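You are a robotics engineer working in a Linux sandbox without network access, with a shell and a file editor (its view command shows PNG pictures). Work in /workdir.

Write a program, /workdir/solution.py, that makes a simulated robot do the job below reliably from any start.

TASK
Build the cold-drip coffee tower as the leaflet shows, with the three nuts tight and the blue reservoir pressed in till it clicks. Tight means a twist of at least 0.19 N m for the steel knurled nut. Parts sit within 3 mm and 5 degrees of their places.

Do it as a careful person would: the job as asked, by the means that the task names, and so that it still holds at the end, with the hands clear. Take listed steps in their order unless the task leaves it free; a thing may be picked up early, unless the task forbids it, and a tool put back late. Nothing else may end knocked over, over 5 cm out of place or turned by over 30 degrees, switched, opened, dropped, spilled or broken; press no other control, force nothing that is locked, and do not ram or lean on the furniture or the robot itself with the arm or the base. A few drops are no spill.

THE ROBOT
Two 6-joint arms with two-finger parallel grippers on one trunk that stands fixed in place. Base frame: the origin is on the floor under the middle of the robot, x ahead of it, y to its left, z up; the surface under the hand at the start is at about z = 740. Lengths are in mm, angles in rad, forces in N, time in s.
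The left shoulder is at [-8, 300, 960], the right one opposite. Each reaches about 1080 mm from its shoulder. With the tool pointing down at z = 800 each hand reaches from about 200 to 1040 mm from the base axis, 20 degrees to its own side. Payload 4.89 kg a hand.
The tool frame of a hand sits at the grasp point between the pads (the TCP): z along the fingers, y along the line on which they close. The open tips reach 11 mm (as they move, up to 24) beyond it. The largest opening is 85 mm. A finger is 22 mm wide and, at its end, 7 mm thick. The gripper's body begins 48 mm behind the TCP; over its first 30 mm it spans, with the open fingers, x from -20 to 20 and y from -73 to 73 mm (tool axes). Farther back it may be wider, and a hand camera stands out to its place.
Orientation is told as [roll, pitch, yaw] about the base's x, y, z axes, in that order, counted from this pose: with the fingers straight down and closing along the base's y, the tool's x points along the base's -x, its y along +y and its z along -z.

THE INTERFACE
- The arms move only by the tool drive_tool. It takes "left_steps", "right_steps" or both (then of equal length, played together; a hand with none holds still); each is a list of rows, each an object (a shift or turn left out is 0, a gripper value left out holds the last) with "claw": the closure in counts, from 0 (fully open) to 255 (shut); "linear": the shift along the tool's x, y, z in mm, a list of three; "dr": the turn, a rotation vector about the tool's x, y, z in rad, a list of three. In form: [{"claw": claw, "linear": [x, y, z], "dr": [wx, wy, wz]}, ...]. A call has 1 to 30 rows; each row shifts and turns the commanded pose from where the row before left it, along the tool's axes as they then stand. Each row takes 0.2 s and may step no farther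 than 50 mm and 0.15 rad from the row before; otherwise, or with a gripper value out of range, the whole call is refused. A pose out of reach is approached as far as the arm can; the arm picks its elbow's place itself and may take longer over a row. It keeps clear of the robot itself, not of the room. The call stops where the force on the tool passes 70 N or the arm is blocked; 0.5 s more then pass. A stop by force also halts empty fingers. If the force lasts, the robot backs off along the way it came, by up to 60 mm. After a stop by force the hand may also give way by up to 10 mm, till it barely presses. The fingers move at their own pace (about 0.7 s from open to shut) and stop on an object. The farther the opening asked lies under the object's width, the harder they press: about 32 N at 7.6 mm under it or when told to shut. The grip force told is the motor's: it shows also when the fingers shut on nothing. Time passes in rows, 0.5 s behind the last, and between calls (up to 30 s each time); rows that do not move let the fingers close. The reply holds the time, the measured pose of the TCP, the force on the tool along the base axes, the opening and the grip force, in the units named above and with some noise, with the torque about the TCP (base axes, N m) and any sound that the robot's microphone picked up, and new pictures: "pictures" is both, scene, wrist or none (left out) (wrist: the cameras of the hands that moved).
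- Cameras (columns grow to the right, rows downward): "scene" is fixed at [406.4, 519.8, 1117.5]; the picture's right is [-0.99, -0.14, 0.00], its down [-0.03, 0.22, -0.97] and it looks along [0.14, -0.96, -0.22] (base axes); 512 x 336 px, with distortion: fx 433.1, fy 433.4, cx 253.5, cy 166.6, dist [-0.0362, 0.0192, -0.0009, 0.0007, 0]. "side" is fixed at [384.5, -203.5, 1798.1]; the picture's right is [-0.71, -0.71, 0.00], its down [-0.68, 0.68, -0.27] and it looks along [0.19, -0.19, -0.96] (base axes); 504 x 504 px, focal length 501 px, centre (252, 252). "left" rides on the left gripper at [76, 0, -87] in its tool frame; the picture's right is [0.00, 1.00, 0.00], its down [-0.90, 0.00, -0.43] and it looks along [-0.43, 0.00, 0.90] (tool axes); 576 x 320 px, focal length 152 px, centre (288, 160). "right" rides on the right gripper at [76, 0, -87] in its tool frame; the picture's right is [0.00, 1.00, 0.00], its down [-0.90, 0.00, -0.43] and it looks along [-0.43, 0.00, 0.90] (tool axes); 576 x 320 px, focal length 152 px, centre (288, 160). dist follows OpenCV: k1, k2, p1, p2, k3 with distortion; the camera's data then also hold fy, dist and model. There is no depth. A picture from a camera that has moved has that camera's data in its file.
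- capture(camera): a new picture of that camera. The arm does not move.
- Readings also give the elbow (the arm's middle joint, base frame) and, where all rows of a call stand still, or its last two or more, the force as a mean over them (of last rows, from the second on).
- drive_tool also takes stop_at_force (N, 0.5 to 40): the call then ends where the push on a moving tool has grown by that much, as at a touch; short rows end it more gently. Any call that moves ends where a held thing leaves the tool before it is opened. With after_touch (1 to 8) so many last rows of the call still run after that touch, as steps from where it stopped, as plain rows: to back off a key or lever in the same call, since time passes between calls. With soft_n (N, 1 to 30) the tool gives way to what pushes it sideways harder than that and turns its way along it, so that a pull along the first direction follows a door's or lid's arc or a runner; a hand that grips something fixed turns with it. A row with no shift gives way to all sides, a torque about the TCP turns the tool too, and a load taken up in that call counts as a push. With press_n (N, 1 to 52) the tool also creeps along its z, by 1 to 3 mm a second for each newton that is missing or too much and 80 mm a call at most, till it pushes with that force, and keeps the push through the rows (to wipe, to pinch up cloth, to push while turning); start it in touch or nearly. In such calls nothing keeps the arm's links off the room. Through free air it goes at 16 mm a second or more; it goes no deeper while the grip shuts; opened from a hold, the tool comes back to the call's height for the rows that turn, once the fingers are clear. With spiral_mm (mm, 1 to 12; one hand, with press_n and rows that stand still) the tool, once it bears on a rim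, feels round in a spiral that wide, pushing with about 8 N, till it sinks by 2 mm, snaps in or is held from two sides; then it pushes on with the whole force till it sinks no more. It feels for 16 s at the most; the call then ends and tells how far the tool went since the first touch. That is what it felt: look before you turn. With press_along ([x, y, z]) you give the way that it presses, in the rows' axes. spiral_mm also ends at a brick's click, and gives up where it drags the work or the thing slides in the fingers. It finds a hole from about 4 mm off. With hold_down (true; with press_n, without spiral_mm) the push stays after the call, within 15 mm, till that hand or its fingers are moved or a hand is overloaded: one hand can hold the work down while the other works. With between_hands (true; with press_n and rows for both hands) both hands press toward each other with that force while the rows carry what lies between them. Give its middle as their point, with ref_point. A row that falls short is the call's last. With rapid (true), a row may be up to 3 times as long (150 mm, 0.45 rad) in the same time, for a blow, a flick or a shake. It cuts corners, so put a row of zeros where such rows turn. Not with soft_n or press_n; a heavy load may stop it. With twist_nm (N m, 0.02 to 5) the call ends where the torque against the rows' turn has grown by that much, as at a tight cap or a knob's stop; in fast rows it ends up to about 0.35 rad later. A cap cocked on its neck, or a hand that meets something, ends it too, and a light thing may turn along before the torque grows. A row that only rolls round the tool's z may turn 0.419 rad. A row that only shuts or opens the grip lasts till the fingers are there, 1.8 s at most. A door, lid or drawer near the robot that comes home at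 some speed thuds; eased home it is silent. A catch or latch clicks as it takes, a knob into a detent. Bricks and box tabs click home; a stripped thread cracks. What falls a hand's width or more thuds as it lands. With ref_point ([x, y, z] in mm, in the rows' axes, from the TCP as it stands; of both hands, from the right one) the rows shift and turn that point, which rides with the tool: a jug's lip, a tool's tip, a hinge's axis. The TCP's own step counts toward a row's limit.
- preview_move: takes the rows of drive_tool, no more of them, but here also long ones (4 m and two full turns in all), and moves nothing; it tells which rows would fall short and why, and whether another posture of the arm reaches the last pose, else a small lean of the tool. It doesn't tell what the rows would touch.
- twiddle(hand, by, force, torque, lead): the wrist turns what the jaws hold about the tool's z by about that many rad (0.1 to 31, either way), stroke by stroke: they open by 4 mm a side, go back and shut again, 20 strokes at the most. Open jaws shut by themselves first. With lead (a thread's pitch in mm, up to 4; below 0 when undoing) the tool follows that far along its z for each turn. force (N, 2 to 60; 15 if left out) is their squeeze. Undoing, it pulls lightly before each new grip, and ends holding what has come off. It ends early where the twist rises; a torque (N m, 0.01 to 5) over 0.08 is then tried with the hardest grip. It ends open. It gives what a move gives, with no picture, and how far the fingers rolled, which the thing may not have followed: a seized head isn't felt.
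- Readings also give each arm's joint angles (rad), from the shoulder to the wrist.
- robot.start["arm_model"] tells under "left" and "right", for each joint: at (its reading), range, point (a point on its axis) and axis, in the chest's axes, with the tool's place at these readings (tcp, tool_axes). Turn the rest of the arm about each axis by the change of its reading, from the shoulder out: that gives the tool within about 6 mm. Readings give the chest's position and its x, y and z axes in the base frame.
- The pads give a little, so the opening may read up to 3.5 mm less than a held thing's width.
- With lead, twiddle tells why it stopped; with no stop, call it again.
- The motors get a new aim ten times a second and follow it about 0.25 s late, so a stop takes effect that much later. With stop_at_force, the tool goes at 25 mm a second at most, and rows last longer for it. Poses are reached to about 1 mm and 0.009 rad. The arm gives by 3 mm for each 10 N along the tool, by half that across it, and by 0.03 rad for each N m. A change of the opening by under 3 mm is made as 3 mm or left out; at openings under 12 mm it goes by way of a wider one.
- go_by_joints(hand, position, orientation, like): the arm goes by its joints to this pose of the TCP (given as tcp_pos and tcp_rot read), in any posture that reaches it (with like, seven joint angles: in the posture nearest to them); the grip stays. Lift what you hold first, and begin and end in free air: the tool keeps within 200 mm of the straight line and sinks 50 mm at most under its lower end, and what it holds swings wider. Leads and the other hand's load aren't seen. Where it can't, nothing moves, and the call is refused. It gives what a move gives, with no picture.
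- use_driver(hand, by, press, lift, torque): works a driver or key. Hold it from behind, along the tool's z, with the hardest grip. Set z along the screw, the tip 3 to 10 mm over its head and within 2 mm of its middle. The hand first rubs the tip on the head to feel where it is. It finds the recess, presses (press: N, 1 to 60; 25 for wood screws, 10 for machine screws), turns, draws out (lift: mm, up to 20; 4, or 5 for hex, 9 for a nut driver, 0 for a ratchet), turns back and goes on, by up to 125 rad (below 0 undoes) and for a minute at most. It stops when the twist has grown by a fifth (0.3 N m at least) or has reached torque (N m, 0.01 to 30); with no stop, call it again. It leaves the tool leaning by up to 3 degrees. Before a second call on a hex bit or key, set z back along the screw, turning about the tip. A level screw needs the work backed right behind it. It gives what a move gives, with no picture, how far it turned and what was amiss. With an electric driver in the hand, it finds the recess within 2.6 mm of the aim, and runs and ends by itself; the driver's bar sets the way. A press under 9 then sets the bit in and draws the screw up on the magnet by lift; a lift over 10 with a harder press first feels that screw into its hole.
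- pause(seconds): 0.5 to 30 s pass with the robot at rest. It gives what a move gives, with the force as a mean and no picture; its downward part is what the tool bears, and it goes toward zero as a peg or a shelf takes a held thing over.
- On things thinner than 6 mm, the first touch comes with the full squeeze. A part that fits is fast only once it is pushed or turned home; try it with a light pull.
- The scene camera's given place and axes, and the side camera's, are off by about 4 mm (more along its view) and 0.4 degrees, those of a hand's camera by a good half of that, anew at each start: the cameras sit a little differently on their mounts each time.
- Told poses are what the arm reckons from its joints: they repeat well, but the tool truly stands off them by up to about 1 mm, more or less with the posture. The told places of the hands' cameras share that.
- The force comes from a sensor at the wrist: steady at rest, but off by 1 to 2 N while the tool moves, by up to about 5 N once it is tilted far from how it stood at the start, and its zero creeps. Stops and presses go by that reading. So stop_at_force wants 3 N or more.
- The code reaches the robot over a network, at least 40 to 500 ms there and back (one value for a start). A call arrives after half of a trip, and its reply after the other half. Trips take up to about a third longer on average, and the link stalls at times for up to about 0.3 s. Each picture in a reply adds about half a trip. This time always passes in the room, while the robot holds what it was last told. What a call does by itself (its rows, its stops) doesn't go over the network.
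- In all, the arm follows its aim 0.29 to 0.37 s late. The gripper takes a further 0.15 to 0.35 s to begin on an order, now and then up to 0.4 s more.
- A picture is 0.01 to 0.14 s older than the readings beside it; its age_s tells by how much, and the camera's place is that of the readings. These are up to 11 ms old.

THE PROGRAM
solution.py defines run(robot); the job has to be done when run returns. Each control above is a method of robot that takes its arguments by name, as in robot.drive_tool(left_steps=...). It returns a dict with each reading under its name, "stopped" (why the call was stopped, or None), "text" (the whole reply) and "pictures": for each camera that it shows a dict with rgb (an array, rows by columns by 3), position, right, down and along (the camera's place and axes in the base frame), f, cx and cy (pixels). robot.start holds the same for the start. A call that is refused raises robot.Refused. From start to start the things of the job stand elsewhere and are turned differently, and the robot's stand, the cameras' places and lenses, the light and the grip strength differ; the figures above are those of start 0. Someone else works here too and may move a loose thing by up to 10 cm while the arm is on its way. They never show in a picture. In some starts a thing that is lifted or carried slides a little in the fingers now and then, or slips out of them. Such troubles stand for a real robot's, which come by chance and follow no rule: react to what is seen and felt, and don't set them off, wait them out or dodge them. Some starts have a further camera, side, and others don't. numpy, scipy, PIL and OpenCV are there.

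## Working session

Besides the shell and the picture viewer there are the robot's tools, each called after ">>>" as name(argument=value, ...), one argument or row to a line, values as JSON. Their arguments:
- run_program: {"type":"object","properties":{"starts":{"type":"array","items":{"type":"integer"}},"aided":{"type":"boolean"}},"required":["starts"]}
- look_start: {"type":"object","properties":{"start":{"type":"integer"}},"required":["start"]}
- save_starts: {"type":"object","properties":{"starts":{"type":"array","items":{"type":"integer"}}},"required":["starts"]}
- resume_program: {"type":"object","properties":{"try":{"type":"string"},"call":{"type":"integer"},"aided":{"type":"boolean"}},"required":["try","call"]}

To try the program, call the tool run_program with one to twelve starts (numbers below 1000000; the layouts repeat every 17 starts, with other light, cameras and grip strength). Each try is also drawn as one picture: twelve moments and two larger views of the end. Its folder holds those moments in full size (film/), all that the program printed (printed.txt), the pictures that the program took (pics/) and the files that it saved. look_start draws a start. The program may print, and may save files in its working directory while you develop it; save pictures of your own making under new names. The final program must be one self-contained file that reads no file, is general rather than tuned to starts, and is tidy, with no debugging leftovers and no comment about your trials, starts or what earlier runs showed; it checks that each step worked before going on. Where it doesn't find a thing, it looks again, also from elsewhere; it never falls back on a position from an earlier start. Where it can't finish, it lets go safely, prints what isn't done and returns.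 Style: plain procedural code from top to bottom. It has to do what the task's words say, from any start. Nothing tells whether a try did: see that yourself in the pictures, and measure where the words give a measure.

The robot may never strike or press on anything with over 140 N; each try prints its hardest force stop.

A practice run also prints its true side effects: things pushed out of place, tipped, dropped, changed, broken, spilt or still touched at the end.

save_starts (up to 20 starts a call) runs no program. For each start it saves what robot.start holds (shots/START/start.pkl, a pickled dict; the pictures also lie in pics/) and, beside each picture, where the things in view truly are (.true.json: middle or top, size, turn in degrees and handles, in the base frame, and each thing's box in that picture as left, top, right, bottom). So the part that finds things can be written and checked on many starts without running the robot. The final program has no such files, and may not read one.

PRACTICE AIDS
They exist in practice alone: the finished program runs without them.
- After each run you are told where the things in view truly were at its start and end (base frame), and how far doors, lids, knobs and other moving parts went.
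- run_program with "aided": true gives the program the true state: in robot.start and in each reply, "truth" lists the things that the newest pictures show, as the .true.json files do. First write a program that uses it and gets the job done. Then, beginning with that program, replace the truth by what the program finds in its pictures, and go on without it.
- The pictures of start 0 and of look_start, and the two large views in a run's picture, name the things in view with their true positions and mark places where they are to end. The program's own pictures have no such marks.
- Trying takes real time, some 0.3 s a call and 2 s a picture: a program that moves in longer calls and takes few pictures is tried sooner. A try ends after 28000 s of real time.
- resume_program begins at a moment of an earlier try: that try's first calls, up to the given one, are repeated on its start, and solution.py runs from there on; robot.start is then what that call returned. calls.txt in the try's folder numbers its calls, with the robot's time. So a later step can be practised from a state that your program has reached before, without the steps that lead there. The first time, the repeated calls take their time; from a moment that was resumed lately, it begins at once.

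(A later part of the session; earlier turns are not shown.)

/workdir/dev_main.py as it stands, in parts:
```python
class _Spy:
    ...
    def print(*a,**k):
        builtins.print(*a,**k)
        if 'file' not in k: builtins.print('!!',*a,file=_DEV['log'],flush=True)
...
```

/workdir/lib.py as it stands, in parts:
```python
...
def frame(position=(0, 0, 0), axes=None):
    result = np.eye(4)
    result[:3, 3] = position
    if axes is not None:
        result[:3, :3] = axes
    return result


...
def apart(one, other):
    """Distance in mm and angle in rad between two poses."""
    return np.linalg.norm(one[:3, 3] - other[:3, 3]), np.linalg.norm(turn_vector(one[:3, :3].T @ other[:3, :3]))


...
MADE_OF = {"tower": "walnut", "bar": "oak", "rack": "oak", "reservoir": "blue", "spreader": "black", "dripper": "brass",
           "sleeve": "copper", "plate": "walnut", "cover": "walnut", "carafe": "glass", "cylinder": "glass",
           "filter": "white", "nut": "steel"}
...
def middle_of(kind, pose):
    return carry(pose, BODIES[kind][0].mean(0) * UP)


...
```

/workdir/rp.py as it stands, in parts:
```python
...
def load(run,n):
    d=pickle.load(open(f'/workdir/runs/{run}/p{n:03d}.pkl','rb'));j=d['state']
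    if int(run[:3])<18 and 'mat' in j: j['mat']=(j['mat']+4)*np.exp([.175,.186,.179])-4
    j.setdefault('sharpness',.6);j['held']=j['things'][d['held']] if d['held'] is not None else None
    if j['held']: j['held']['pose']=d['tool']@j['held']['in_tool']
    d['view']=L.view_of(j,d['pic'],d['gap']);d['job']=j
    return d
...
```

```bash
cd /workdir && ls && wc -l src/*.py && cat src/60_act.py
```

```text
__pycache__
ba.pkl
ba.py
base.py
cal.py
col.py
cols.pkl
data
data_old
dev_geo.py
dev_hooks.py
dev_main.py
dev_peek.py
dev_prev.py
dev_track.py
dims.py
dims2.py
e1.py
e2.py
e3.py
e4.py
e5.py
e6.py
e7.py
ed.py
fake.py
fing.pkl
fing.py
fitcol.py
geo.py
handcases.pkl
kin.py
label.py
labels.pkl
lg
lib.py
mk
mkhand.py
par.sh
pics
plotc.py
rp.py
runs
sc.py
shots
showf.py
solution.py
src
src_016
src_017
src_018
start0
summ.py
t1.py
t2.py
t3.py
t4.py
t5.py
tedge.py
tedge2.py
tedge3.py
tfake.py
tfind.py
tflip.py
tflip2.py
tflip3.py
th3.py
thand.py
thand0.pkl
thand1.pkl
thand2.py
tinh.py
tinh2.py
tmap.py
tmat.py
tmc.py
tmc2.py
tmc3.py
tmount.py
tnb.py
towers.pkl
towers.py
tplan.py
tr.py
tseat.py
tsim.py
tsmoke.py
tst.py
ttow.py
tup.py
v
viz.py
    88 src/00_head.py
   132 src/05_parts.py
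   129 src/10_arm.py
    82 src/20_move.py
    66 src/25_route.py
   178 src/30_see.py
   332 src/35_find.py
    95 src/40_world.py
   187 src/45_look.py
   130 src/50_plan.py
   175 src/55_choose.py
   332 src/60_act.py
   185 src/70_run.py
  2111 total


# ---------------------------------------------------------------- taking and putting

def feel_to(job, goal, step, limit, rest=0):
    """Moves toward the goal till the tool meets something; tells whether it did."""
    stopped = drive(job, rows_through(job["aim"], line(job["aim"], goal, step)) + [{}] * rest, stop_at_force=limit)
    note("  feel", np.round(here(job)[:3, 3] - goal[:3, 3], 1), force(job), stopped[:14]) if stopped else None  # dev
    check_grip(job)
    return bool(stopped)


def has_lost_grip(job):
    return job["held"] is not None and not -5.0 < gap(job) - job["held"]["grip"]["width"] < 2.5


def check_grip(job):
    if has_lost_grip(job):
        raise Trouble(f"the {job['held']['kind']} is not between the fingers")


def confirm(job, thing, views):
    """Checks that the newest view shows a thing where it was thought to be; gives the small motion by which it is off."""
    kind, pose, screens = thing["kind"], thing["pose"], screens_of(job, thing)
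    freedom = np.diag([0.7, 0.7, 0.4, 0, 0, 0.01] if at_rest(kind, pose) is not None else [1, 1, 1, 0.02, 0.02, 0.02])
    near, score = fit(views[-1:], kind, pose, freedom, screens, (3, 2, 2))
    far, far_score = fit(views[-1:], kind, pose, 6 * freedom, screens, (7, 5, 3, 2))
    match = colour_match(views[-1:], kind, near, screens)
    note(f"  confirm {score:.2f} {far_score:.2f} {match:.2f}", np.round(near[:3, 3] - pose[:3, 3], 1), *[np.round(far[:3, 3] - pose[:3, 3], 1)] * int(far_score > score + 0.05))  # dev
    if score + 0.5 * match < 0.72 * job["sharpness"] or (far_score > score + 0.14 and differs(kind, near, far) > 3.5):
        raise Trouble(f"the {kind} is not where it was")
    return fit(views, kind, pose, freedom, screens, (3, 2, 2))[0] @ np.linalg.inv(pose)


def check_way_up(job, thing, views):
    """A squat part looks much the same either way up, so that is checked from close by."""
    kind, pose = thing["kind"], thing["pose"]
    if kind in SQUAT and abs(pose[2, 2]) > 0.999:
        fits = [fit(views, kind, guess, SLIDING, screens_of(job, thing), (4, 3, 2)) for guess in (pose, upended(kind, pose))]
        note("  way up", round(pose[2, 2]), *[f"{score:.2f}" for _, score in fits])  # dev
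        if fits[1][1] > fits[0][1] + (-0.04 if kind == "nut" and pose[2, 2] > 0 else 0.06):
            thing["pose"], job["unsure"] = fits[1][0], None
            raise Trouble(f"the {kind} stands the other way up")


def pinched(kind, in_tool):
    """A thing's pose in the tool once the pads have centred it and turned it flat against themselves."""
    if kind in STEPS:
        middle, axis = middle_of(kind, in_tool), unit(in_tool[:3, 2] * [1, 0, 1])
    else:
        middle, axis = carry(in_tool, [45, 0, 6]), unit(in_tool[:3, 2] * [1, 0, 1])
    side = np.array([0, np.sign(in_tool[1, 1]), 0])
    axes = np.stack([np.cross(side, axis), side, axis], 1)
    return frame(middle * [1, 0, 1] - axes @ carry(np.linalg.inv(in_tool), middle), axes)


def reach_for(job, thing, grip, hold):
    """Brings the open fingers round a thing, looking at it twice on the way; gives the motion by which it was off."""
    kind, tool = thing["kind"], hold["pose"] @ grip["tool"]
    outside = shifted(tool, -hold["back"] * tool[:3, 2])
    travel(job, shifted(outside, hold["rise"] * UP), rest=2, opening=hold["opening"])
    views = [look(job)]
    if feel_to(job, shifted(confirm(job, thing, views) @ outside, (25 if hold["back"] else 45) * UP), 5, 6):
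        raise Trouble(f"something is in the way to the {kind}")
    views.append(look(job))
    check_way_up(job, thing, views)
    motion = confirm(job, thing, views)
    thing["pose"] = motion @ thing["pose"]
    if any(feel_to(job, motion @ goal, 4, 5) for goal in [outside] * bool(hold["back"]) + [tool]):
        if apart(here(job), motion @ tool)[0] > 2.5:
            raise Trouble(f"the fingers met something at the {kind}")
        move(job, shifted(here(job), 1.2 * UP))
    return motion


def pick_up(job, thing, grip, hold):
    kind, motion = thing["kind"], reach_for(job, thing, grip, hold)
    before = here(job)
    drive(job, [{"claw": 255}])
    in_tool = pinched(kind, np.linalg.inv(before) @ motion @ hold["pose"])
    thing.update(grip=grip, taken=dict(hold, tool=before), gripped=in_tool, in_tool=in_tool)
    job["held"] = thing
    note(f"  grip gap {gap(job):.1f} of {grip['width']}", force(job))  # dev
    check_grip(job)
    if feel_to(job, nudged(job, 10 * UP), 2.5, 15):
        move(job, before)
        let_go(job, hold["opening"])
        raise Trouble(f"the {kind} does not come free")
    dev_drop(job, hold)  # dev
    move(job, nudged(job, (hold["rise"] - 9) * UP), 14, rest=2)
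    see_in_hand(job, [look(job)], 1.0)


def between_pads(held, tool):
    return carry(tool, [0, 0, finger_tip(held["grip"]["width"]) - 8])


def held_poses(held, tool, views, doubt):
    """The poses that a held thing may have, fitted to the views: as last seen, as first gripped, then slid, swung and upended."""
    kind, pose, (x, y, z) = held["kind"], tool @ held["in_tool"], tool[:3, :3].T
    pads = between_pads(held, tool)

    def fitted(guess, shift, angle, reaches, slide=np.zeros(3)):
        lever = pads - middle_of(kind, guess)
        freedom = [np.r_[way, 0, 0, 0] for way in (shift * x, 0.15 * y, shift * z, slide)] \
            + [np.r_[np.cross(lever, axis), axis] for axis in (angle * y, 0.002 * x, 0.002 * z)]
        return fit(views, kind, guess, np.array(freedom), (), reaches)

    swing = 0.015 if kind == "sleeve" else 0.005
    yield fitted(pose, 0.6 * doubt, swing * doubt, (3, 2, 2))
    yield fitted(tool @ held["gripped"], 0.6 * doubt, swing * doubt, (3, 2, 2))
    for way in [-UP] + [sign * pose[:3, 2] for sign in (-1, 1) if pose[2, 2] < 0.9]:
        way = unit(way - y * (way @ y))
        for length in range(2, 33, 3):
            yield fitted(shifted(pose, length * way), 0.5, 1.5 * swing, (3, 2, 2), 1.5 * way)
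    for angle in (-0.3, -0.18, -0.08, 0, 0.08, 0.18, 0.3):
        yield fitted(frame(pads, turn(angle * y)) @ shifted(pose, -pads), 0.7, 0.04, (4, 3, 2))
    if kind in SQUAT:
        yield fitted(upended(kind, pose), 0.7, swing, (3, 2, 2))


def see_in_hand(job, views, doubt=0.4):
    """Corrects how the held thing sits between the fingers. The farther a pose is from a known one, the more must speak for it."""
    check_grip(job)
    held, tool = job["held"], here(job)
    kind, pads, views = held["kind"], between_pads(held, tool), [dict(view, pose=tool @ job["mount"]) for view in views]
    poses, scores = zip(*held_poses(held, tool, views, doubt))
    if MADE_OF[kind] not in PALE:
        scores = [score + 0.3 * colour_match(views, kind, pose, []) for pose, score in zip(poses, scores)]
    shown = np.array([in_sight(views[-1], outline(kind, pose, views[-1]["pose"][:3, 3])[0], []).sum() for pose in poses])
    evidence = shown * (np.array(scores) - 0.55 * max(scores)) / (shown[0] + 30)
    for index, pose in enumerate(poses[2:], 2):
        changes = [apart(frame(pads), pose @ np.linalg.inv(known) @ frame(pads)) for known in poses[:2]]
        evidence[index] -= 0.04 + min(0.0015 * min(distance, 30) + 0.25 * min(angle, 0.35) for distance, angle in changes)
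    evidence[1] -= 0.02
    best = np.argmax(evidence)
    note(f"  in hand {scores[0]:.2f}", np.round(poses[0][:3, 3] - (tool @ held["in_tool"])[:3, 3], 1), *[f"-> #{best} +{evidence[best] - evidence[0]:.2f} {np.round(poses[best][:3, 3] - poses[0][:3, 3], 1)} a{apart(poses[best], poses[0])[1]:.2f}"] * int(best > 0))  # dev
    held["in_tool"] = np.linalg.inv(tool) @ poses[best]


def tool_for(job, pose):
    """The pose of the tool that brings the held thing to this pose, as it now sits in the fingers."""
    held = job["held"]
    tool = pose @ np.linalg.inv(held["in_tool"])
    room = room_for(way_out(tool, 0, 60), held["grip"]["width"] + WIDER_TO_LET_GO, surroundings(job, [held], True))
    if room.min() < LEAST_ROOM - 2:
        raise Trouble(f"the {held['kind']} has shifted so that the hand has no room")
    return tool


def seen_seat(job, step, views):
    """The seat where these views show it, which makes up for what the arm is off by in this posture."""
    motion, score = fit_tower(job, views, 1.2, 0.01, (4, 3, 2))
    mouth = carry(seat_of(job, step), step["entry"] * UP)
    seen = carry(motion, mouth)
    if score < 0.65 * job["sharpness"] or np.linalg.norm(seen - mouth) > 3.5:
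        return None
    receiver = receiver_of(job, step)
    if receiver["kind"] != "tower":
        guess, screens = motion @ receiver["pose"], solids_for(thing for thing in built(job) if thing is not receiver)
        pose, score = fit([past_load(job, view) for view in views], receiver["kind"], guess, np.diag([0.7, 0.7, 0.4, 0, 0, 0]), screens, (3, 2))
        note(f"  receiver {score:.2f}", np.round(pose[:3, 3] - guess[:3, 3], 1))  # dev
        seen += pose[:3, 3] - guess[:3, 3]
    shift_tower(job, motion)
    return frame(seen - step["entry"] * UP, tower_pose(job)[:3, :3])


def rise_clear(job, limit=None, also=()):
    """Goes straight up till the fingers are free to open and shut; with a force limit, it tells whether it got stuck."""
    balls = carried_balls(job) if job["held"] else np.concatenate([hand_balls(85), hand_balls(40), hand_balls(0)])
    column = [nudged(job, height * UP) for height in range(0, 300, 10)]
    rooms = clearance(column, balls, solids_of(job) + list(also))
    top = column[np.argmax(rooms >= min(12, rooms.max()))] if rooms.max() > 0 else column[0]
    return feel_to(job, top, 5, limit) if limit else move(job, top, 12)


def let_go(job, opening, back=0):
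    held = job["held"]
    held["pose"] = here(job) @ held["in_tool"]
    job["held"] = None
    set_opening(job, opening)
    if back:
        feel_to(job, nudged(job, -back * here(job)[:3, 2]), 5, 10)
    note(f"  opened {gap(job):.1f}", force(job))  # dev
    feel_to(job, nudged(job, 20 * UP), 4, 10)


def held_at(job):
    """Where the foot of the held thing is."""
    return (here(job) @ job["held"]["in_tool"])[:3, 3]


def aim_for(job, foot):
    """The commanded pose that takes the foot of the held thing to this point, without a turn."""
    return frame(foot - held_at(job) + here(job)[:3, 3], job["aim"][:3, :3])


def enter(job, step, seat):
    """Lowers the held thing past the rim that takes it; each landing on the rim rules out the places round it."""
    held, mouth, sink = job["held"], carry(seat, step["entry"] * UP), min(step["entry"] / 2, 4.0)
    offsets = floor_grid((-8, -8), (8.1, 8.1), 0.25) * [1, 1, 0]
    along_view = unit((mouth - (here(job) @ CAMERA)[:3, 3]) * [1, 1, 0])
    belief = (1 + (offsets @ along_view / 3.0) ** 2 + (offsets @ np.cross(UP, along_view) / 1.6) ** 2) ** -2.5
    for attempt in range(24):
        offset = offsets.reshape(-1, 3)[np.argmax(gaussian_filter(belief, 2.5))]
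        follow(job, [aim_for(job, [*(mouth + offset)[:2], held_at(job)[2]])])
        touched = feel_to(job, aim_for(job, mouth + offset - (sink + 1.5) * UP), 0.8, step["poke"])
        landed = held_at(job) - mouth
        note("  poke", np.round([landed @ along_view, landed @ np.cross(UP, along_view), landed[2]], 1))  # dev
        if not touched or landed[2] < -sink:
            return
        for place, doubt in ((landed * [1, 1, 0], 0.85), (offset, 0.4)):
            belief *= 1 - doubt * np.exp(-np.linalg.norm(offsets - place, axis=-1) ** 4)
        if landed[2] > 3:
            felt = np.linalg.inv(here(job)) @ shifted(here(job) @ held["in_tool"], -landed[2] * UP)
            held.update(gripped=felt, in_tool=felt)
        move(job, nudged(job, max(3.5 - landed[2], 3.5) * UP), rest=1)
        if attempt % 4 == 3 or landed[2] > 3:
            see_in_hand(job, [look(job)], 0.2)
    raise Trouble(f"the {held['kind']} finds no way in")


def lower_to(job, step, seat, unloaded):
    """Lowers the held thing bit by bit till it rests; it gives way to pushes from the side, and is wiggled where it catches."""
    wiggles, caught = 0, None
    while wiggles < 26:
        left = held_at(job)[2] - seat[2, 3]
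        quick = left > 7 and not wiggles
        touched = feel_to(job, nudged(job, -(min(left - 4, 25) if quick else min(left + 6, 12)) * UP), 3 if quick else 1, 4.5, rest=2)
        if touched:
            drive(job, [{}] * 2)
        push, now = (force(job) - unloaded) * [1, 1, 0], held_at(job)[2] - seat[2, 3]
        note(f"  down {now:.1f}" + "T" * touched, *[np.round(push[:2], 1)] * int(np.linalg.norm(push) > 0.8))  # dev
        near_enough = 2.5 if wiggles < 4 else 40 if step["kind"] == "sleeve" else min(step["entry"] - 3, 12)
        if now < -5 or (touched and now < near_enough and np.linalg.norm(push) < 2.5):
            return
        if not touched or not wiggles or now < caught[1] - 2:
            wiggles, caught = 0, (job["aim"], now)
        if np.linalg.norm(push) > 0.8:
            move(job, nudged(job, unit(push) * min(0.35 * np.linalg.norm(push), 1.2)))
            caught = (job["aim"], now)
        if touched:
            wiggles += 1
            foot, side = held_at(job), spun(frame(), 137 * wiggles)[:3, 0] * (0.5 + 0.035 * wiggles)
            twist = turn((0.006 + 0.0004 * wiggles) * (wiggles % 3 - 1) * (wiggles > 3) * (step["kind"] == "plate") * UP)
            follow(job, [nudged(job, 2 * UP), frame(foot + side + 2 * UP, twist) @ shifted(caught[0], -foot)])
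    raise Trouble(f"the {step['kind']} does not go down")


def aside(job, tool):
    """A pose beside this one from which much of the tower shows past the hand and its load."""
    poses = [shifted(tool, 60 * way + height * UP) for way in ring(0) for height in (0, 30)]
    view, counts = past_load(job, job["view"]), []
    for pose, room in zip(poses, clearance(poses, carried_balls(job), solids_of(job))):
        eye = pose @ job["mount"]
        points = outline("tower", tower_pose(job), eye[:3, 3])[0]
        counts.append((room > 13) * in_sight(dict(view, pose=eye), points, []).sum() / np.linalg.norm(eye[:3, 3] - points.mean(0)))
    return poses[np.argmax(counts)] if max(counts) else tool


def hover(job, step, hold):
    """Brings the held thing over its seat, and gives the pose in which it is to be let go, as that is seen from there."""
    placing = frame(step["fall"] * UP) @ hold["turned"]
    for _ in range(2):
        travel(job, aside(job, shifted(tool_for(job, seat_of(job, step) @ placing), hold["rise"] * UP)), rest=2)
        views = [look(job)]
        see_in_hand(job, views)
        seat = seen_seat(job, step, views)
        if seat is not None:
            tool = tool_for(job, seat @ placing)
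            travel(job, shifted(tool, hold["rise"] * UP))
            if feel_to(job, shifted(tool, (step["entry"] - step["fall"] + 14) * UP), 5, 6, rest=2):
                raise Trouble("something is in the way to the seat")
            views.append(look(job))
            see_in_hand(job, views)
            seat = seen_seat(job, step, views)
        if seat is not None:
            return seat @ placing
        rise_clear(job)
        measure_tower(job)
    raise Trouble("the tower is not seen where it should be")


def insert(job, step, hold):
    """Carries the held thing to its seat on the tower and lowers it till it rests there."""
    goal = hover(job, step, hold)
    seat, tool = shifted(goal, -step["fall"] * UP), tool_for(job, goal)
    if step["kind"] == "nut" and tool[2, 2] > -0.995:
        raise Trouble("the nut is askew in the fingers")
    move(job, shifted(tool, (held_at(job)[2] - goal[2, 3]) * UP), rest=3)
    unloaded = force(job)
    enter(job, step, seat)
    if step["fall"]:
        feel_to(job, nudged(job, (goal[2, 3] - held_at(job)[2]) * UP), 3, 5)
    else:
        lower_to(job, step, seat, unloaded)
    note("  seat", np.round(held_at(job) - seat[:3, 3], 1))  # dev


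def twiddle(job, by, **options):
    """Turns the held nut by about this angle; tells why that was stopped, if it was."""
    job["reply"] = job["robot"].twiddle(hand="right", by=by, force=15, lead=np.copysign(1.25, by), **options)
    job["aim"] = here(job)
    note("  twiddle", np.round(here(job)[:3, 3], 1), job["reply"]["stopped"], job["reply"].get("fingers rolled"), job["reply"].get("heard"), gap(job))  # dev
    return job["reply"]["stopped"]


def screw_down(job):
    """Runs the nut down its thread till it is tight; one that binds early is taken off again."""
    rolled, stopped = 0.0, None
    while not stopped and rolled < 60:
        stopped = twiddle(job, 31, torque=NUT_TORQUE)
        rolled += max(abs(job["reply"]["fingers rolled"]), 1)
    if stopped and "torque asked" in stopped and rolled > 25:
        return
    while stopped and rolled > -10 and not twiddle(job, -31):
        rolled -= max(abs(job["reply"]["fingers rolled"]), 1)
    drive(job, [{"claw": 255}])
    raise Trouble("the nut does not screw down")


def press_home(job):
    """Presses the reservoir into the dripper till it is heard to snap in."""
    down = (here(job)[:3, :3].T @ -UP).tolist()
    for options in ({"press_n": 32}, {"press_n": 36, "spiral_mm": 3}, {"press_n": 45}):
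        if "snap" in job["heard"] or "click" in job["heard"]:
            return
        drive(job, [{}] * 10, press_along=down, **options)
        job["aim"] = here(job)
        note("  press", np.round(here(job)[:3, 3], 1), job["reply"]["stopped"], force(job), job["heard"])  # dev
    if "snap" not in job["heard"] and "click" not in job["heard"]:
        raise Trouble("the reservoir does not click in")
```

```bash
cd /workdir && cat src/70_run.py && cat th3.py && ls -la data/
```

```text
# ---------------------------------------------------------------- the job

FASTENINGS = {"nut": screw_down, "reservoir": press_home}


def set_down(job, hold):
    held = job["held"]
    travel(job, shifted(hold["pose"] @ np.linalg.inv(held["in_tool"]), hold["rise"] * UP), rest=2)
    see_in_hand(job, [look(job)])
    tool = tool_for(job, hold["pose"])
    if not feel_to(job, shifted(tool, 6 * UP), 5, 5):
        feel_to(job, shifted(tool, -6 * UP), 1.0, 3.5)
    let_go(job, hold["opening"], hold["back"])
    rise_clear(job)
    held.update(pose=hold["pose"], inspected=abs(hold["pose"][2, 2]) > 0.999)


def push_free(job, thing):
    """Shoves a thing that cannot be gripped where it is."""
    start, end = plan_push(job, thing)
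    note("push", thing["kind"], np.round(start[:3, 3]), np.round(end[:3, 3] - start[:3, 3]), np.round(start[:3, 2], 2))  # dev
    travel(job, shifted(start, rise_to_safety(start, hand_balls(0)) * UP), opening=0)
    if not feel_to(job, start, 5, 5):
        feel_to(job, end, 3, 8)
        feel_to(job, between(job["aim"], start, 0.1), 3, 8)
    rise_clear(job, 10)


def free_hand(job):
    """Brings the hand up out of trouble, and puts down what it still holds."""
    held = job["held"]
    if has_lost_grip(job):
        job.update(held=None, unsure=held_at(job))
        forget(job, [held])
        set_opening(job, held["grip"]["width"] + WIDER_TO_LET_GO)
    if rise_clear(job, 12) and job["held"]:
        let_go(job, held["grip"]["width"] + WIDER_TO_LET_GO)
        forget(job, [held])
        rise_clear(job, 12)
    if job["held"]:
        world, grip = surroundings(job, [held]), dict(held["grip"], tool=np.linalg.inv(held["in_tool"]))
        holds = (best_hold(held["kind"], pose, grip, WIDER_TO_TAKE, world) for pose in parking_poses(job, held))
        set_down(job, next(filter(None, holds), dict(held["taken"], pose=held["taken"]["tool"] @ held["in_tool"])))


def home_of(job, step):
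    """Where a step's part ends up."""
    return shifted(seat_of(job, step), (NUT_HOME - step["height"]) * UP * (step["kind"] == "nut"))


def seek_on_tower(job, step, views):
    """Seeks a step's part at its place and above it; gives it as a fitted thing or a loose one, or else None.

    It has to show about as well as the tower does, or somewhat less if it was felt to sit or lies behind glass."""
    kind, home = step["kind"], home_of(job, step)
    part, screens = {"kind": kind, "pose": home, "placed": True}, screens_of(job, {"kind": kind})
    motion, tower_score = max((fit_tower(dict(job, things=job["things"] + added), views, 1.5, 0.01, (4, 3, 2))
                               for added in ([part], [])), key=lambda result: result[1])
    fits = []
    for height in np.arange(0, step["entry"] + 15, 6):
        guess = shifted(motion @ home, height * UP)
        pose, score = fit(views, kind, guess, np.diag([1, 1, 1.5, 0.03, 0.03, 0.005]), screens, (4, 3, 2))
        fits.append((pose, score + 0.5 * colour_match(views, kind, pose, screens)))
    pose, score = max(fits, key=lambda result: result[1] + 0.06 * (result is fits[0]))
    note(f"  seen {fits[0][1]:.2f} rest {max(s for _, s in fits[1:]):.2f}", np.round(pose[:3, 3] - (motion @ home)[:3, 3], 1), round(differs(kind, pose, motion @ home), 1))  # dev
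    yardstick = max(tower_score, 0.6 * job["sharpness"])
    if differs(kind, pose, motion @ home) < 3.5 and (job["fastened"] or kind not in FASTENINGS):
        if score < yardstick * (0.7 if job["fastened"] else 0.8 if kind == "filter" else 1.0):
            return None
        shift_tower(job, motion)
        note("  seated", true_offset(job, dict(part, pose=home_of(job, step))))  # dev
        return dict(part, pose=home_of(job, step))
    return {"kind": kind, "pose": pose, "score": score, "inspected": True} if score > 1.1 * yardstick else None


def look_again(job, step):
    """Looks where something went wrong; tells whether the step's part has ended up in its place all the same."""
    kind, spot = step["kind"], job["unsure"]
    if np.linalg.norm((spot - tower_pose(job)[:3, 3])[:2]) < 110:
        views = measure_tower(job)
        part = kind in missing(job) and seek_on_tower(job, step, views + look_around(job, middle_of(kind, home_of(job, step)), 3))
        if part:
            job["things"].append(part)
            return "placed" in part
    search_near(job, spot)
    return False


def fit_part(job, step, plan):
    """Takes the held part to its seat, fastens it and lets go; tells whether it is then seen there."""
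    thing, seat = job["held"], seat_of(job, step)
    job.update(heard="", unsure=seat[:3, 3], fastened=False)
    insert(job, step, plan["put"])
    if step["kind"] in FASTENINGS:
        FASTENINGS[step["kind"]](job)
    job["fastened"] = True
    forget(job, [thing])
    let_go(job, max(plan["put"]["opening"], gap(job)))
    rise_clear(job, also=solids_at(step["kind"], home_of(job, step)))
    set_opening(job, 85)
    part = seek_on_tower(job, step, [look(job)]) or {}
    job["things"] += [part] * ("placed" in part)
    return "placed" in part


def make_move(job, step):
    """Makes the next move toward a step; tells whether the step is done."""
    kind = step["kind"]
    if not any(thing["kind"] == kind for thing in loose_parts(job)):
        find_missing(job, [kind])
    if not any(thing["kind"] == kind for thing in loose_parts(job)):
        job["unsure"] = seat_of(job, step)[:3, 3]
        raise Trouble(f"no {kind} is to be found")
    thing, plan, final = choose_move(job, step)
    job["unsure"] = middle_of(thing["kind"], thing["pose"])
    if not thing.get("inspected") and (not plan or thing["score"] < GOOD_MATCH or thing["pose"][2, 2] < 0.999):
        return False
    if not plan:
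        push_free(job, thing)
        return False
    note(thing["kind"], "final" if final else "park", plan["grip"]["lean"], f"{plan['take']['room']:.0f}/{plan['put']['room']:.0f}", np.round(thing["pose"][:3, 3]), f"tilt {np.degrees(np.arccos(min(thing['pose'][2, 2], 1))):.0f} t={job['reply']['time']:.0f}")  # dev
    pick_up(job, thing, plan["grip"], plan["take"])
    if final:
        return fit_part(job, step, plan)
    set_down(job, plan["put"])
    job["unsure"] = None
    return False


def do_step(job, step):
    """Works at a step till it is seen to be done. After each trouble it looks again, after every third at the whole bench."""
    job.update(unsure=None, fastened=False)
    troubles, upset = 0, False
    if step["kind"] == "plate":
        measure_tower(job)
    for _ in range(24):
        try:
            if upset:
                free_hand(job)
            if upset and troubles % 3 == 0:
                survey(job)
            upset = False
            if job["unsure"] is not None and look_again(job, step):
                return
            job["unsure"] = None
            if make_move(job, step):
                return
        except (Trouble, job["robot"].Refused) as trouble:
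            print(f"{step['kind']}: {trouble}")
            dev_trouble(job)  # dev
            troubles, upset = troubles + 1, True
            if troubles > 9:
                break
    raise Trouble(f"the {step['kind']} could not be fitted")


def move_left_hand_aside(robot):
    start = tool_pose(robot.start, "left")
    raised = frame([*start[:2, 3], max(start[2, 3], 1100)], start[:3, :3])
    rows = rows_through(start, line(start, raised, 45) + line(raised, frame([450, 250, 1300], start[:3, :3]), 45))
    for first in range(0, len(rows), 30):
        robot.drive_tool(left_steps=rows[first:first + 30])


def run(robot):
    job = {"robot": robot, "reply": robot.start, "aim": tool_pose(robot.start), "things": [], "held": None, "heard": ""}
    done = 0
    try:
        move_left_hand_aside(robot)
        first_survey(job)
        find_missing(job, KIT)
        for step in LEAFLET:
            do_step(job, step)
            done += 1
        print("The tower is built.")
    except (Trouble, robot.Refused) as trouble:
        print(f"Giving up: {trouble}. Not fitted: {', '.join(step['kind'] for step in LEAFLET[done:])}.")
    try:
        if job["things"]:
            free_hand(job)
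            travel(job, frame(job["home"] + [-110, -160, 300], tool_axes(0, 0)))
    except (Trouble, robot.Refused) as trouble:
        print(f"The hand could not be cleared: {trouble}")
# real in-hand cases: hypotheses from the pose as first gripped, with the truth
from rp import *
import glob,os
for run in sys.argv[1:]:
    out=[];first=None;cnt=0
    for f in sorted(glob.glob(f'runs/{run}/p*.pkl')):
        n=int(f[-7:-4]);d=pickle.load(open(f,'rb'))
        if d['held'] is None or not d['truth']: first=None;continue
        d=load(run,n);j=d['job'];h=j['held'];k=h['kind'];T=d['tool']
        if first is None: first=h['in_tool'];cnt=0;up=abs((T@first)[2,2])>.995
        cnt+=1
        if cnt>3: continue
        c=lambda p:L.carry(p,[0,0,(L.STEPS[k][-1][2] if k in L.STEPS else 12)/2])
        TT=[t for t in d['truth'] if k in t['name'].replace('reservoir cover','cover')]
        if not TT: continue
        t=min(TT,key=lambda t:np.linalg.norm(np.array(t['centre'])-c(T@first)))
        if np.linalg.norm(np.array(t['centre'])-c(T@first))>45: continue
        v=dict(d['view'],pose=T@j['mount']);F=[]
        for p,s in L.held_poses(dict(h,in_tool=first,gripped=first),T,[v],1.0):
            N=L.in_sight(v,L.outline(k,p,v['pose'][:3,3])[0],[]).sum();off=np.array(t['centre'])-c(p);tilt=np.degrees(np.arccos(min(1,p[2,2])));dt=abs(tilt-t['tilt'])
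            if k=='sleeve': dt=min(dt,abs(180-tilt-t['tilt']))
            F.append(dict(p=p,s=s,c=L.colour_match([v],k,p,[]),N=N,e=abs(off[2]) if k=='plate' else np.linalg.norm(off),dt=dt))
        out.append(dict(run=run,n=n,cnt=cnt,kind=k,lean=h['grip']['lean'],up=up,pads=L.between_pads(h,T),F=F,sharp=j['sharpness']))
    pickle.dump(out,open(f'data/hand_{run}.pkl','wb'))
total 107820
drwxr-xr-x  2 agent agent    4096 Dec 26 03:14 .
drwxr-xr-x 14 agent agent    4096 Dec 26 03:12 ..
-rw-r--r--  1 agent agent    3654 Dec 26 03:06 found0.pkl
-rw-r--r--  1 agent agent    3654 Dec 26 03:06 found1.pkl
-rw-r--r--  1 agent agent    3654 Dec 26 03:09 found10.pkl
-rw-r--r--  1 agent agent    3654 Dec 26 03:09 found11.pkl
-rw-r--r--  1 agent agent    3654 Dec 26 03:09 found12.pkl
-rw-r--r--  1 agent agent    3654 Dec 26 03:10 found13.pkl
-rw-r--r--  1 agent agent    3654 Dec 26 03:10 found14.pkl
-rw-r--r--  1 agent agent    3654 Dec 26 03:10 found15.pkl
-rw-r--r--  1 agent agent    3654 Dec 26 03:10 found16.pkl
-rw-r--r--  1 agent agent    3654 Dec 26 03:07 found2.pkl
-rw-r--r--  1 agent agent    3654 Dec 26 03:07 found3.pkl
-rw-r--r--  1 agent agent    3654 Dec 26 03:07 found4.pkl
-rw-r--r--  1 agent agent    3654 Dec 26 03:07 found5.pkl
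-rw-r--r--  1 agent agent    3654 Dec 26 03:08 found6.pkl
-rw-r--r--  1 agent agent    3654 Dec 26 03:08 found7.pkl
-rw-r--r--  1 agent agent    3654 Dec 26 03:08 found8.pkl
-rw-r--r--  1 agent agent    3654 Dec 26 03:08 found9.pkl
-rw-r--r--  1 agent agent  291035 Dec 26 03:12 hand_016_start12.pkl
-rw-r--r--  1 agent agent    5801 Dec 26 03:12 hand_016_start15.pkl
-rw-r--r--  1 agent agent  246346 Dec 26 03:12 hand_016_start7.pkl
-rw-r--r--  1 agent agent  290671 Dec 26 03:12 hand_016_start9.pkl
-rw-r--r--  1 agent agent  279267 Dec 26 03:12 hand_017_start0.pkl
-rw-r--r--  1 agent agent  290125 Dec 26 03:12 hand_017_start1.pkl
-rw-r--r--  1 agent agent  279410 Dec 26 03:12 hand_017_start10.pkl
-rw-r--r--  1 agent agent  267891 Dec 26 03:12 hand_017_start11.pkl
-rw-r--r--  1 agent agent       5 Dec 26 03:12 hand_017_start13.pkl
-rw-r--r--  1 agent agent  324117 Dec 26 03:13 hand_017_start14.pkl
-rw-r--r--  1 agent agent  110855 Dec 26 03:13 hand_017_start2.pkl
-rw-r--r--  1 agent agent   83233 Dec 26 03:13 hand_017_start3.pkl
-rw-r--r--  1 agent agent  289853 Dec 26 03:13 hand_017_start4.pkl
-rw-r--r--  1 agent agent  279402 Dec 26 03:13 hand_017_start5.pkl
-rw-r--r--  1 agent agent  116374 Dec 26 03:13 hand_017_start6.pkl
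-rw-r--r--  1 agent agent  166210 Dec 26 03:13 hand_017_start8.pkl
-rw-r--r--  1 agent agent    5811 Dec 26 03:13 hand_018_start11.pkl
-rw-r--r--  1 agent agent  312551 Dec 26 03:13 hand_018_start13.pkl
-rw-r--r--  1 agent agent  291328 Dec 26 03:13 hand_018_start15.pkl
-rw-r--r--  1 agent agent  278824 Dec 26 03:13 hand_018_start16.pkl
-rw-r--r--  1 agent agent  122091 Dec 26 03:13 hand_018_start2.pkl
-rw-r--r--  1 agent agent  354102 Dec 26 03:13 hand_018_start26.pkl
-rw-r--r--  1 agent agent  291447 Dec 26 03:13 hand_018_start29.pkl
-rw-r--r--  1 agent agent  291174 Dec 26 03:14 hand_018_start3.pkl
-rw-r--r--  1 agent agent  290097 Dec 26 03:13 hand_018_start4.pkl
-rw-r--r--  1 agent agent  291599 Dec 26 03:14 hand_018_start6.pkl
-rw-r--r--  1 agent agent  246650 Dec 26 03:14 hand_018_start7.pkl
-rw-r--r--  1 agent agent  235348 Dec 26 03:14 hand_018_start8.pkl
-rw-r--r--  1 agent agent   75995 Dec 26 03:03 states1.pkl
-rw-r--r--  1 agent agent   79709 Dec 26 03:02 states13.pkl
-rw-r--r--  1 agent agent   75980 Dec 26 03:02 states15.pkl
-rw-r--r--  1 agent agent   72161 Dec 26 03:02 states7.pkl
-rw-r--r--  1 agent agent 6091159 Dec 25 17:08 survey0.pkl
-rw-r--r--  1 agent agent 6091159 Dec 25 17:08 survey1.pkl
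-rw-r--r--  1 agent agent 6091159 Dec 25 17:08 survey10.pkl
-rw-r--r--  1 agent agent 6091159 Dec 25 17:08 survey11.pkl
-rw-r--r--  1 agent agent 6091159 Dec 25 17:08 survey12.pkl
-rw-r--r--  1 agent agent 6091159 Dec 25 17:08 survey13.pkl
-rw-r--r--  1 agent agent 6091159 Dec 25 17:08 survey14.pkl
-rw-r--r--  1 agent agent 6091159 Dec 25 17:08 survey15.pkl
-rw-r--r--  1 agent agent 6091159 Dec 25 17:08 survey16.pkl
-rw-r--r--  1 agent agent 6091159 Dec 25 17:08 survey2.pkl
-rw-r--r--  1 agent agent 6091159 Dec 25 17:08 survey3.pkl
-rw-r--r--  1 agent agent 6091159 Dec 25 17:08 survey4.pkl
-rw-r--r--  1 agent agent 6091159 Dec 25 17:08 survey5.pkl
-rw-r--r--  1 agent agent 6091159 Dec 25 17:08 survey6.pkl
-rw-r--r--  1 agent agent 6091159 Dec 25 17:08 survey7.pkl
-rw-r--r--  1 agent agent 6091159 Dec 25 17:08 survey8.pkl
-rw-r--r--  1 agent agent 6091159 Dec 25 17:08 survey9.pkl
```

```bash
cd /workdir && cat > th4.py <<'EOF'
import pickle,glob,numpy as np,sys
import lib as L
C=[c for f in sorted(glob.glob('data/hand_*.pkl')) for c in pickle.load(open(f,'rb'))]
for c in C:
    k=c['kind'];P=[f['p'] for f in c['F']];pads=c['pads']
    sc=np.array([f['s']+(0.3*f['c'] if L.MADE_OF[k] not in L.PALE else 0) for f in c['F']]);N=np.array([f['N'] for f in c['F']])
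    c['ev']=N*(sc-0.55*sc.max())/(N[0]+30)
    ch=[L.apart(L.frame(pads),p@np.linalg.inv(P[0])@L.frame(pads)) for p in P]
    c['d']=np.array([x[0] for x in ch]);c['a']=np.array([x[1] for x in ch])
    m=np.array([L.middle_of(k,p) for p in P]);c['sink']=m[0,2]-m[:,2];c['disp']=np.linalg.norm(m-m[0],axis=1)
    c['err']=np.array([f['e']+ (0.7 if k in('plate','sleeve','carafe','reservoir','cylinder','dripper') else 0.25)*f['dt'] for f in c['F']])
    c['sc']=sc
pickle.dump(C,open('data/handall.pk','wb'))
print(len(C))
for c in C:
    b=np.argmin(c['err']);e=np.argmax(c['ev'])
    if c['err'][0]>c['err'][b]+2.5 or (c['ev'][e]-c['ev'][0]>0.05 and c['err'][e]>c['err'][0]+1.5):
        t='REAL ' if c['err'][0]>c['err'][b]+2.5 else 'false'
        print(t,c['run'][1:3]+c['run'][9:],c['n'],c['cnt'],c['kind'][:5],'U' if c['up'] else 'L',c['lean'],f"e0 {c['err'][0]:.1f} | best#{b} e{c['err'][b]:.1f} +{c['ev'][b]-c['ev'][0]:.2f} d{c['d'][b]:.0f} a{c['a'][b]:.2f} s{c['sink'][b]:.1f}/{c['disp'][b]:.1f} | ev#{e} e{c['err'][e]:.1f} +{c['ev'][e]-c['ev'][0]:.2f} d{c['d'][e]:.0f} a{c['a'][e]:.2f} s{c['sink'][e]:.1f}/{c['disp'][e]:.1f}")
EOF
python3 th4.py > /tmp/o.txt; head -1 /tmp/o.txt; grep -c REAL /tmp/o.txt; grep -c false /tmp/o.txt; grep REAL /tmp/o.txt | head -70
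```

```text
1127
30
54
REAL  1612 14 1 caraf U 0 e0 9.0 | best#4 e1.4 +0.26 d9 a0.01 s9.1/9.1 | ev#5 e1.6 +0.27 d9 a0.01 s9.4/9.4
REAL  1612 15 2 caraf U 0 e0 10.1 | best#4 e1.1 +0.18 d9 a0.00 s9.3/9.4 | ev#5 e1.2 +0.19 d10 a0.00 s9.6/9.6
REAL  1612 16 3 caraf U 0 e0 9.8 | best#5 e0.9 +0.25 d9 a0.00 s9.2/9.3 | ev#5 e0.9 +0.25 d9 a0.00 s9.2/9.3
REAL  1612 135 2 cover U 15 e0 4.4 | best#2 e1.5 +0.25 d5 a0.00 s4.5/4.5 | ev#4 e2.1 +0.27 d5 a0.00 s5.4/5.5
REAL  1612 136 3 cover U 15 e0 4.2 | best#2 e1.3 +0.23 d4 a0.00 s3.5/3.6 | ev#4 e1.7 +0.24 d5 a0.00 s4.4/4.7
REAL  169 76 2 sleev U -15 e0 3.5 | best#3 e1.0 +-0.13 d4 a0.01 s4.0/4.0 | ev#2 e3.0 +0.02 d1 a0.00 s0.7/0.7
REAL  169 139 2 cover U -15 e0 4.5 | best#2 e1.2 +0.11 d3 a0.00 s3.5/3.5 | ev#2 e1.2 +0.11 d3 a0.00 s3.5/3.5
REAL  169 140 3 cover U -15 e0 4.4 | best#3 e0.9 +0.08 d4 a0.00 s4.5/4.5 | ev#3 e0.9 +0.08 d4 a0.00 s4.5/4.5
REAL  1711 21 2 sleev U 38 e0 7.1 | best#15 e3.5 +0.14 d1 a0.09 s1.0/2.9 | ev#15 e3.5 +0.14 d1 a0.09 s1.0/2.9
REAL  1711 22 3 sleev U 38 e0 6.1 | best#15 e2.5 +0.05 d0 a0.10 s0.8/3.4 | ev#15 e2.5 +0.05 d0 a0.10 s0.8/3.4
REAL  1711 158 1 nut U 0 e0 46.1 | best#20 e1.2 +0.28 d10 a3.14 s5.1/5.1 | ev#20 e1.2 +0.28 d10 a3.14 s5.1/5.1
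REAL  1711 159 2 nut U 0 e0 46.9 | best#20 e1.7 +0.20 d10 a3.14 s5.4/5.4 | ev#20 e1.7 +0.20 d10 a3.14 s5.4/5.4
REAL  1711 160 3 nut U 0 e0 46.6 | best#20 e1.3 +0.22 d10 a3.14 s5.5/5.5 | ev#20 e1.3 +0.22 d10 a3.14 s5.5/5.5
REAL  1711 197 3 nut U 0 e0 72.0 | best#20 e27.1 +-0.12 d11 a3.14 s5.1/5.1 | ev#16 e71.8 +0.01 d0 a0.01 s0.0/0.0
REAL  1711 238 3 nut U 0 e0 71.6 | best#20 e26.8 +-0.10 d11 a3.14 s5.1/5.1 | ev#16 e71.5 +0.01 d0 a0.01 s-0.0/0.0
REAL  1711 254 3 nut U 0 e0 72.1 | best#20 e27.2 +-0.11 d9 a3.14 s5.2/5.2 | ev#16 e71.9 +0.01 d0 a0.02 s-0.0/0.1
REAL  1714 20 1 sleev U 38 e0 27.4 | best#10 e1.2 +0.27 d27 a0.00 s27.1/27.1 | ev#10 e1.2 +0.27 d27 a0.00 s27.1/27.1
REAL  1714 21 2 sleev U 38 e0 28.4 | best#10 e3.6 +0.13 d27 a0.00 s26.7/26.7 | ev#11 e4.3 +0.19 d29 a0.01 s29.2/29.2
REAL  1714 22 3 sleev U 38 e0 26.8 | best#10 e8.1 +0.21 d25 a0.01 s24.9/24.9 | ev#10 e8.1 +0.21 d25 a0.01 s24.9/24.9
REAL  178 47 1 caraf U 0 e0 12.5 | best#6 e1.0 +0.15 d12 a0.00 s12.2/12.2 | ev#5 e1.0 +0.16 d12 a0.00 s11.9/11.9
REAL  178 48 2 caraf U 0 e0 12.7 | best#6 e0.7 +0.14 d12 a0.00 s12.3/12.3 | ev#6 e0.7 +0.14 d12 a0.00 s12.3/12.3
REAL  178 49 3 caraf U 0 e0 13.0 | best#6 e0.9 +0.24 d12 a0.00 s12.2/12.2 | ev#5 e1.2 +0.24 d12 a0.00 s12.0/12.0
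REAL  178 53 1 sleev U 38 e0 5.3 | best#3 e1.0 +0.22 d5 a0.01 s5.5/5.5 | ev#3 e1.0 +0.22 d5 a0.01 s5.5/5.5
REAL  178 54 2 sleev U 38 e0 4.6 | best#3 e1.5 +0.07 d4 a0.00 s4.3/4.3 | ev#4 e3.6 +0.09 d6 a0.01 s6.4/6.4
REAL  178 55 3 sleev U 38 e0 5.4 | best#3 e1.5 +0.09 d4 a0.00 s4.3/4.3 | ev#3 e1.5 +0.09 d4 a0.00 s4.3/4.3
REAL  1815 42 2 plate U -15 e0 3.4 | best#17 e0.3 +0.04 d1 a0.05 s1.3/1.4 | ev#16 e0.4 +0.04 d1 a0.05 s1.3/1.3
REAL  1826 98 2 plate U -30 e0 9.9 | best#18 e2.3 +-0.04 d2 a0.10 s3.5/3.6 | ev#3 e5.8 +0.09 d5 a0.00 s4.2/4.4
REAL  1826 99 3 plate U -30 e0 9.6 | best#18 e2.7 +0.11 d2 a0.09 s3.3/3.4 | ev#18 e2.7 +0.11 d2 a0.09 s3.3/3.4
REAL  187 91 2 plate U -15 e0 6.6 | best#15 e0.2 +0.07 d1 a0.08 s3.5/3.5 | ev#14 e0.6 +0.08 d1 a0.09 s3.7/3.7
REAL  187 92 3 plate U -15 e0 7.1 | best#16 e1.5 +0.10 d1 a0.08 s2.9/2.9 | ev#14 e1.7 +0.13 d1 a0.09 s3.2/3.2
```

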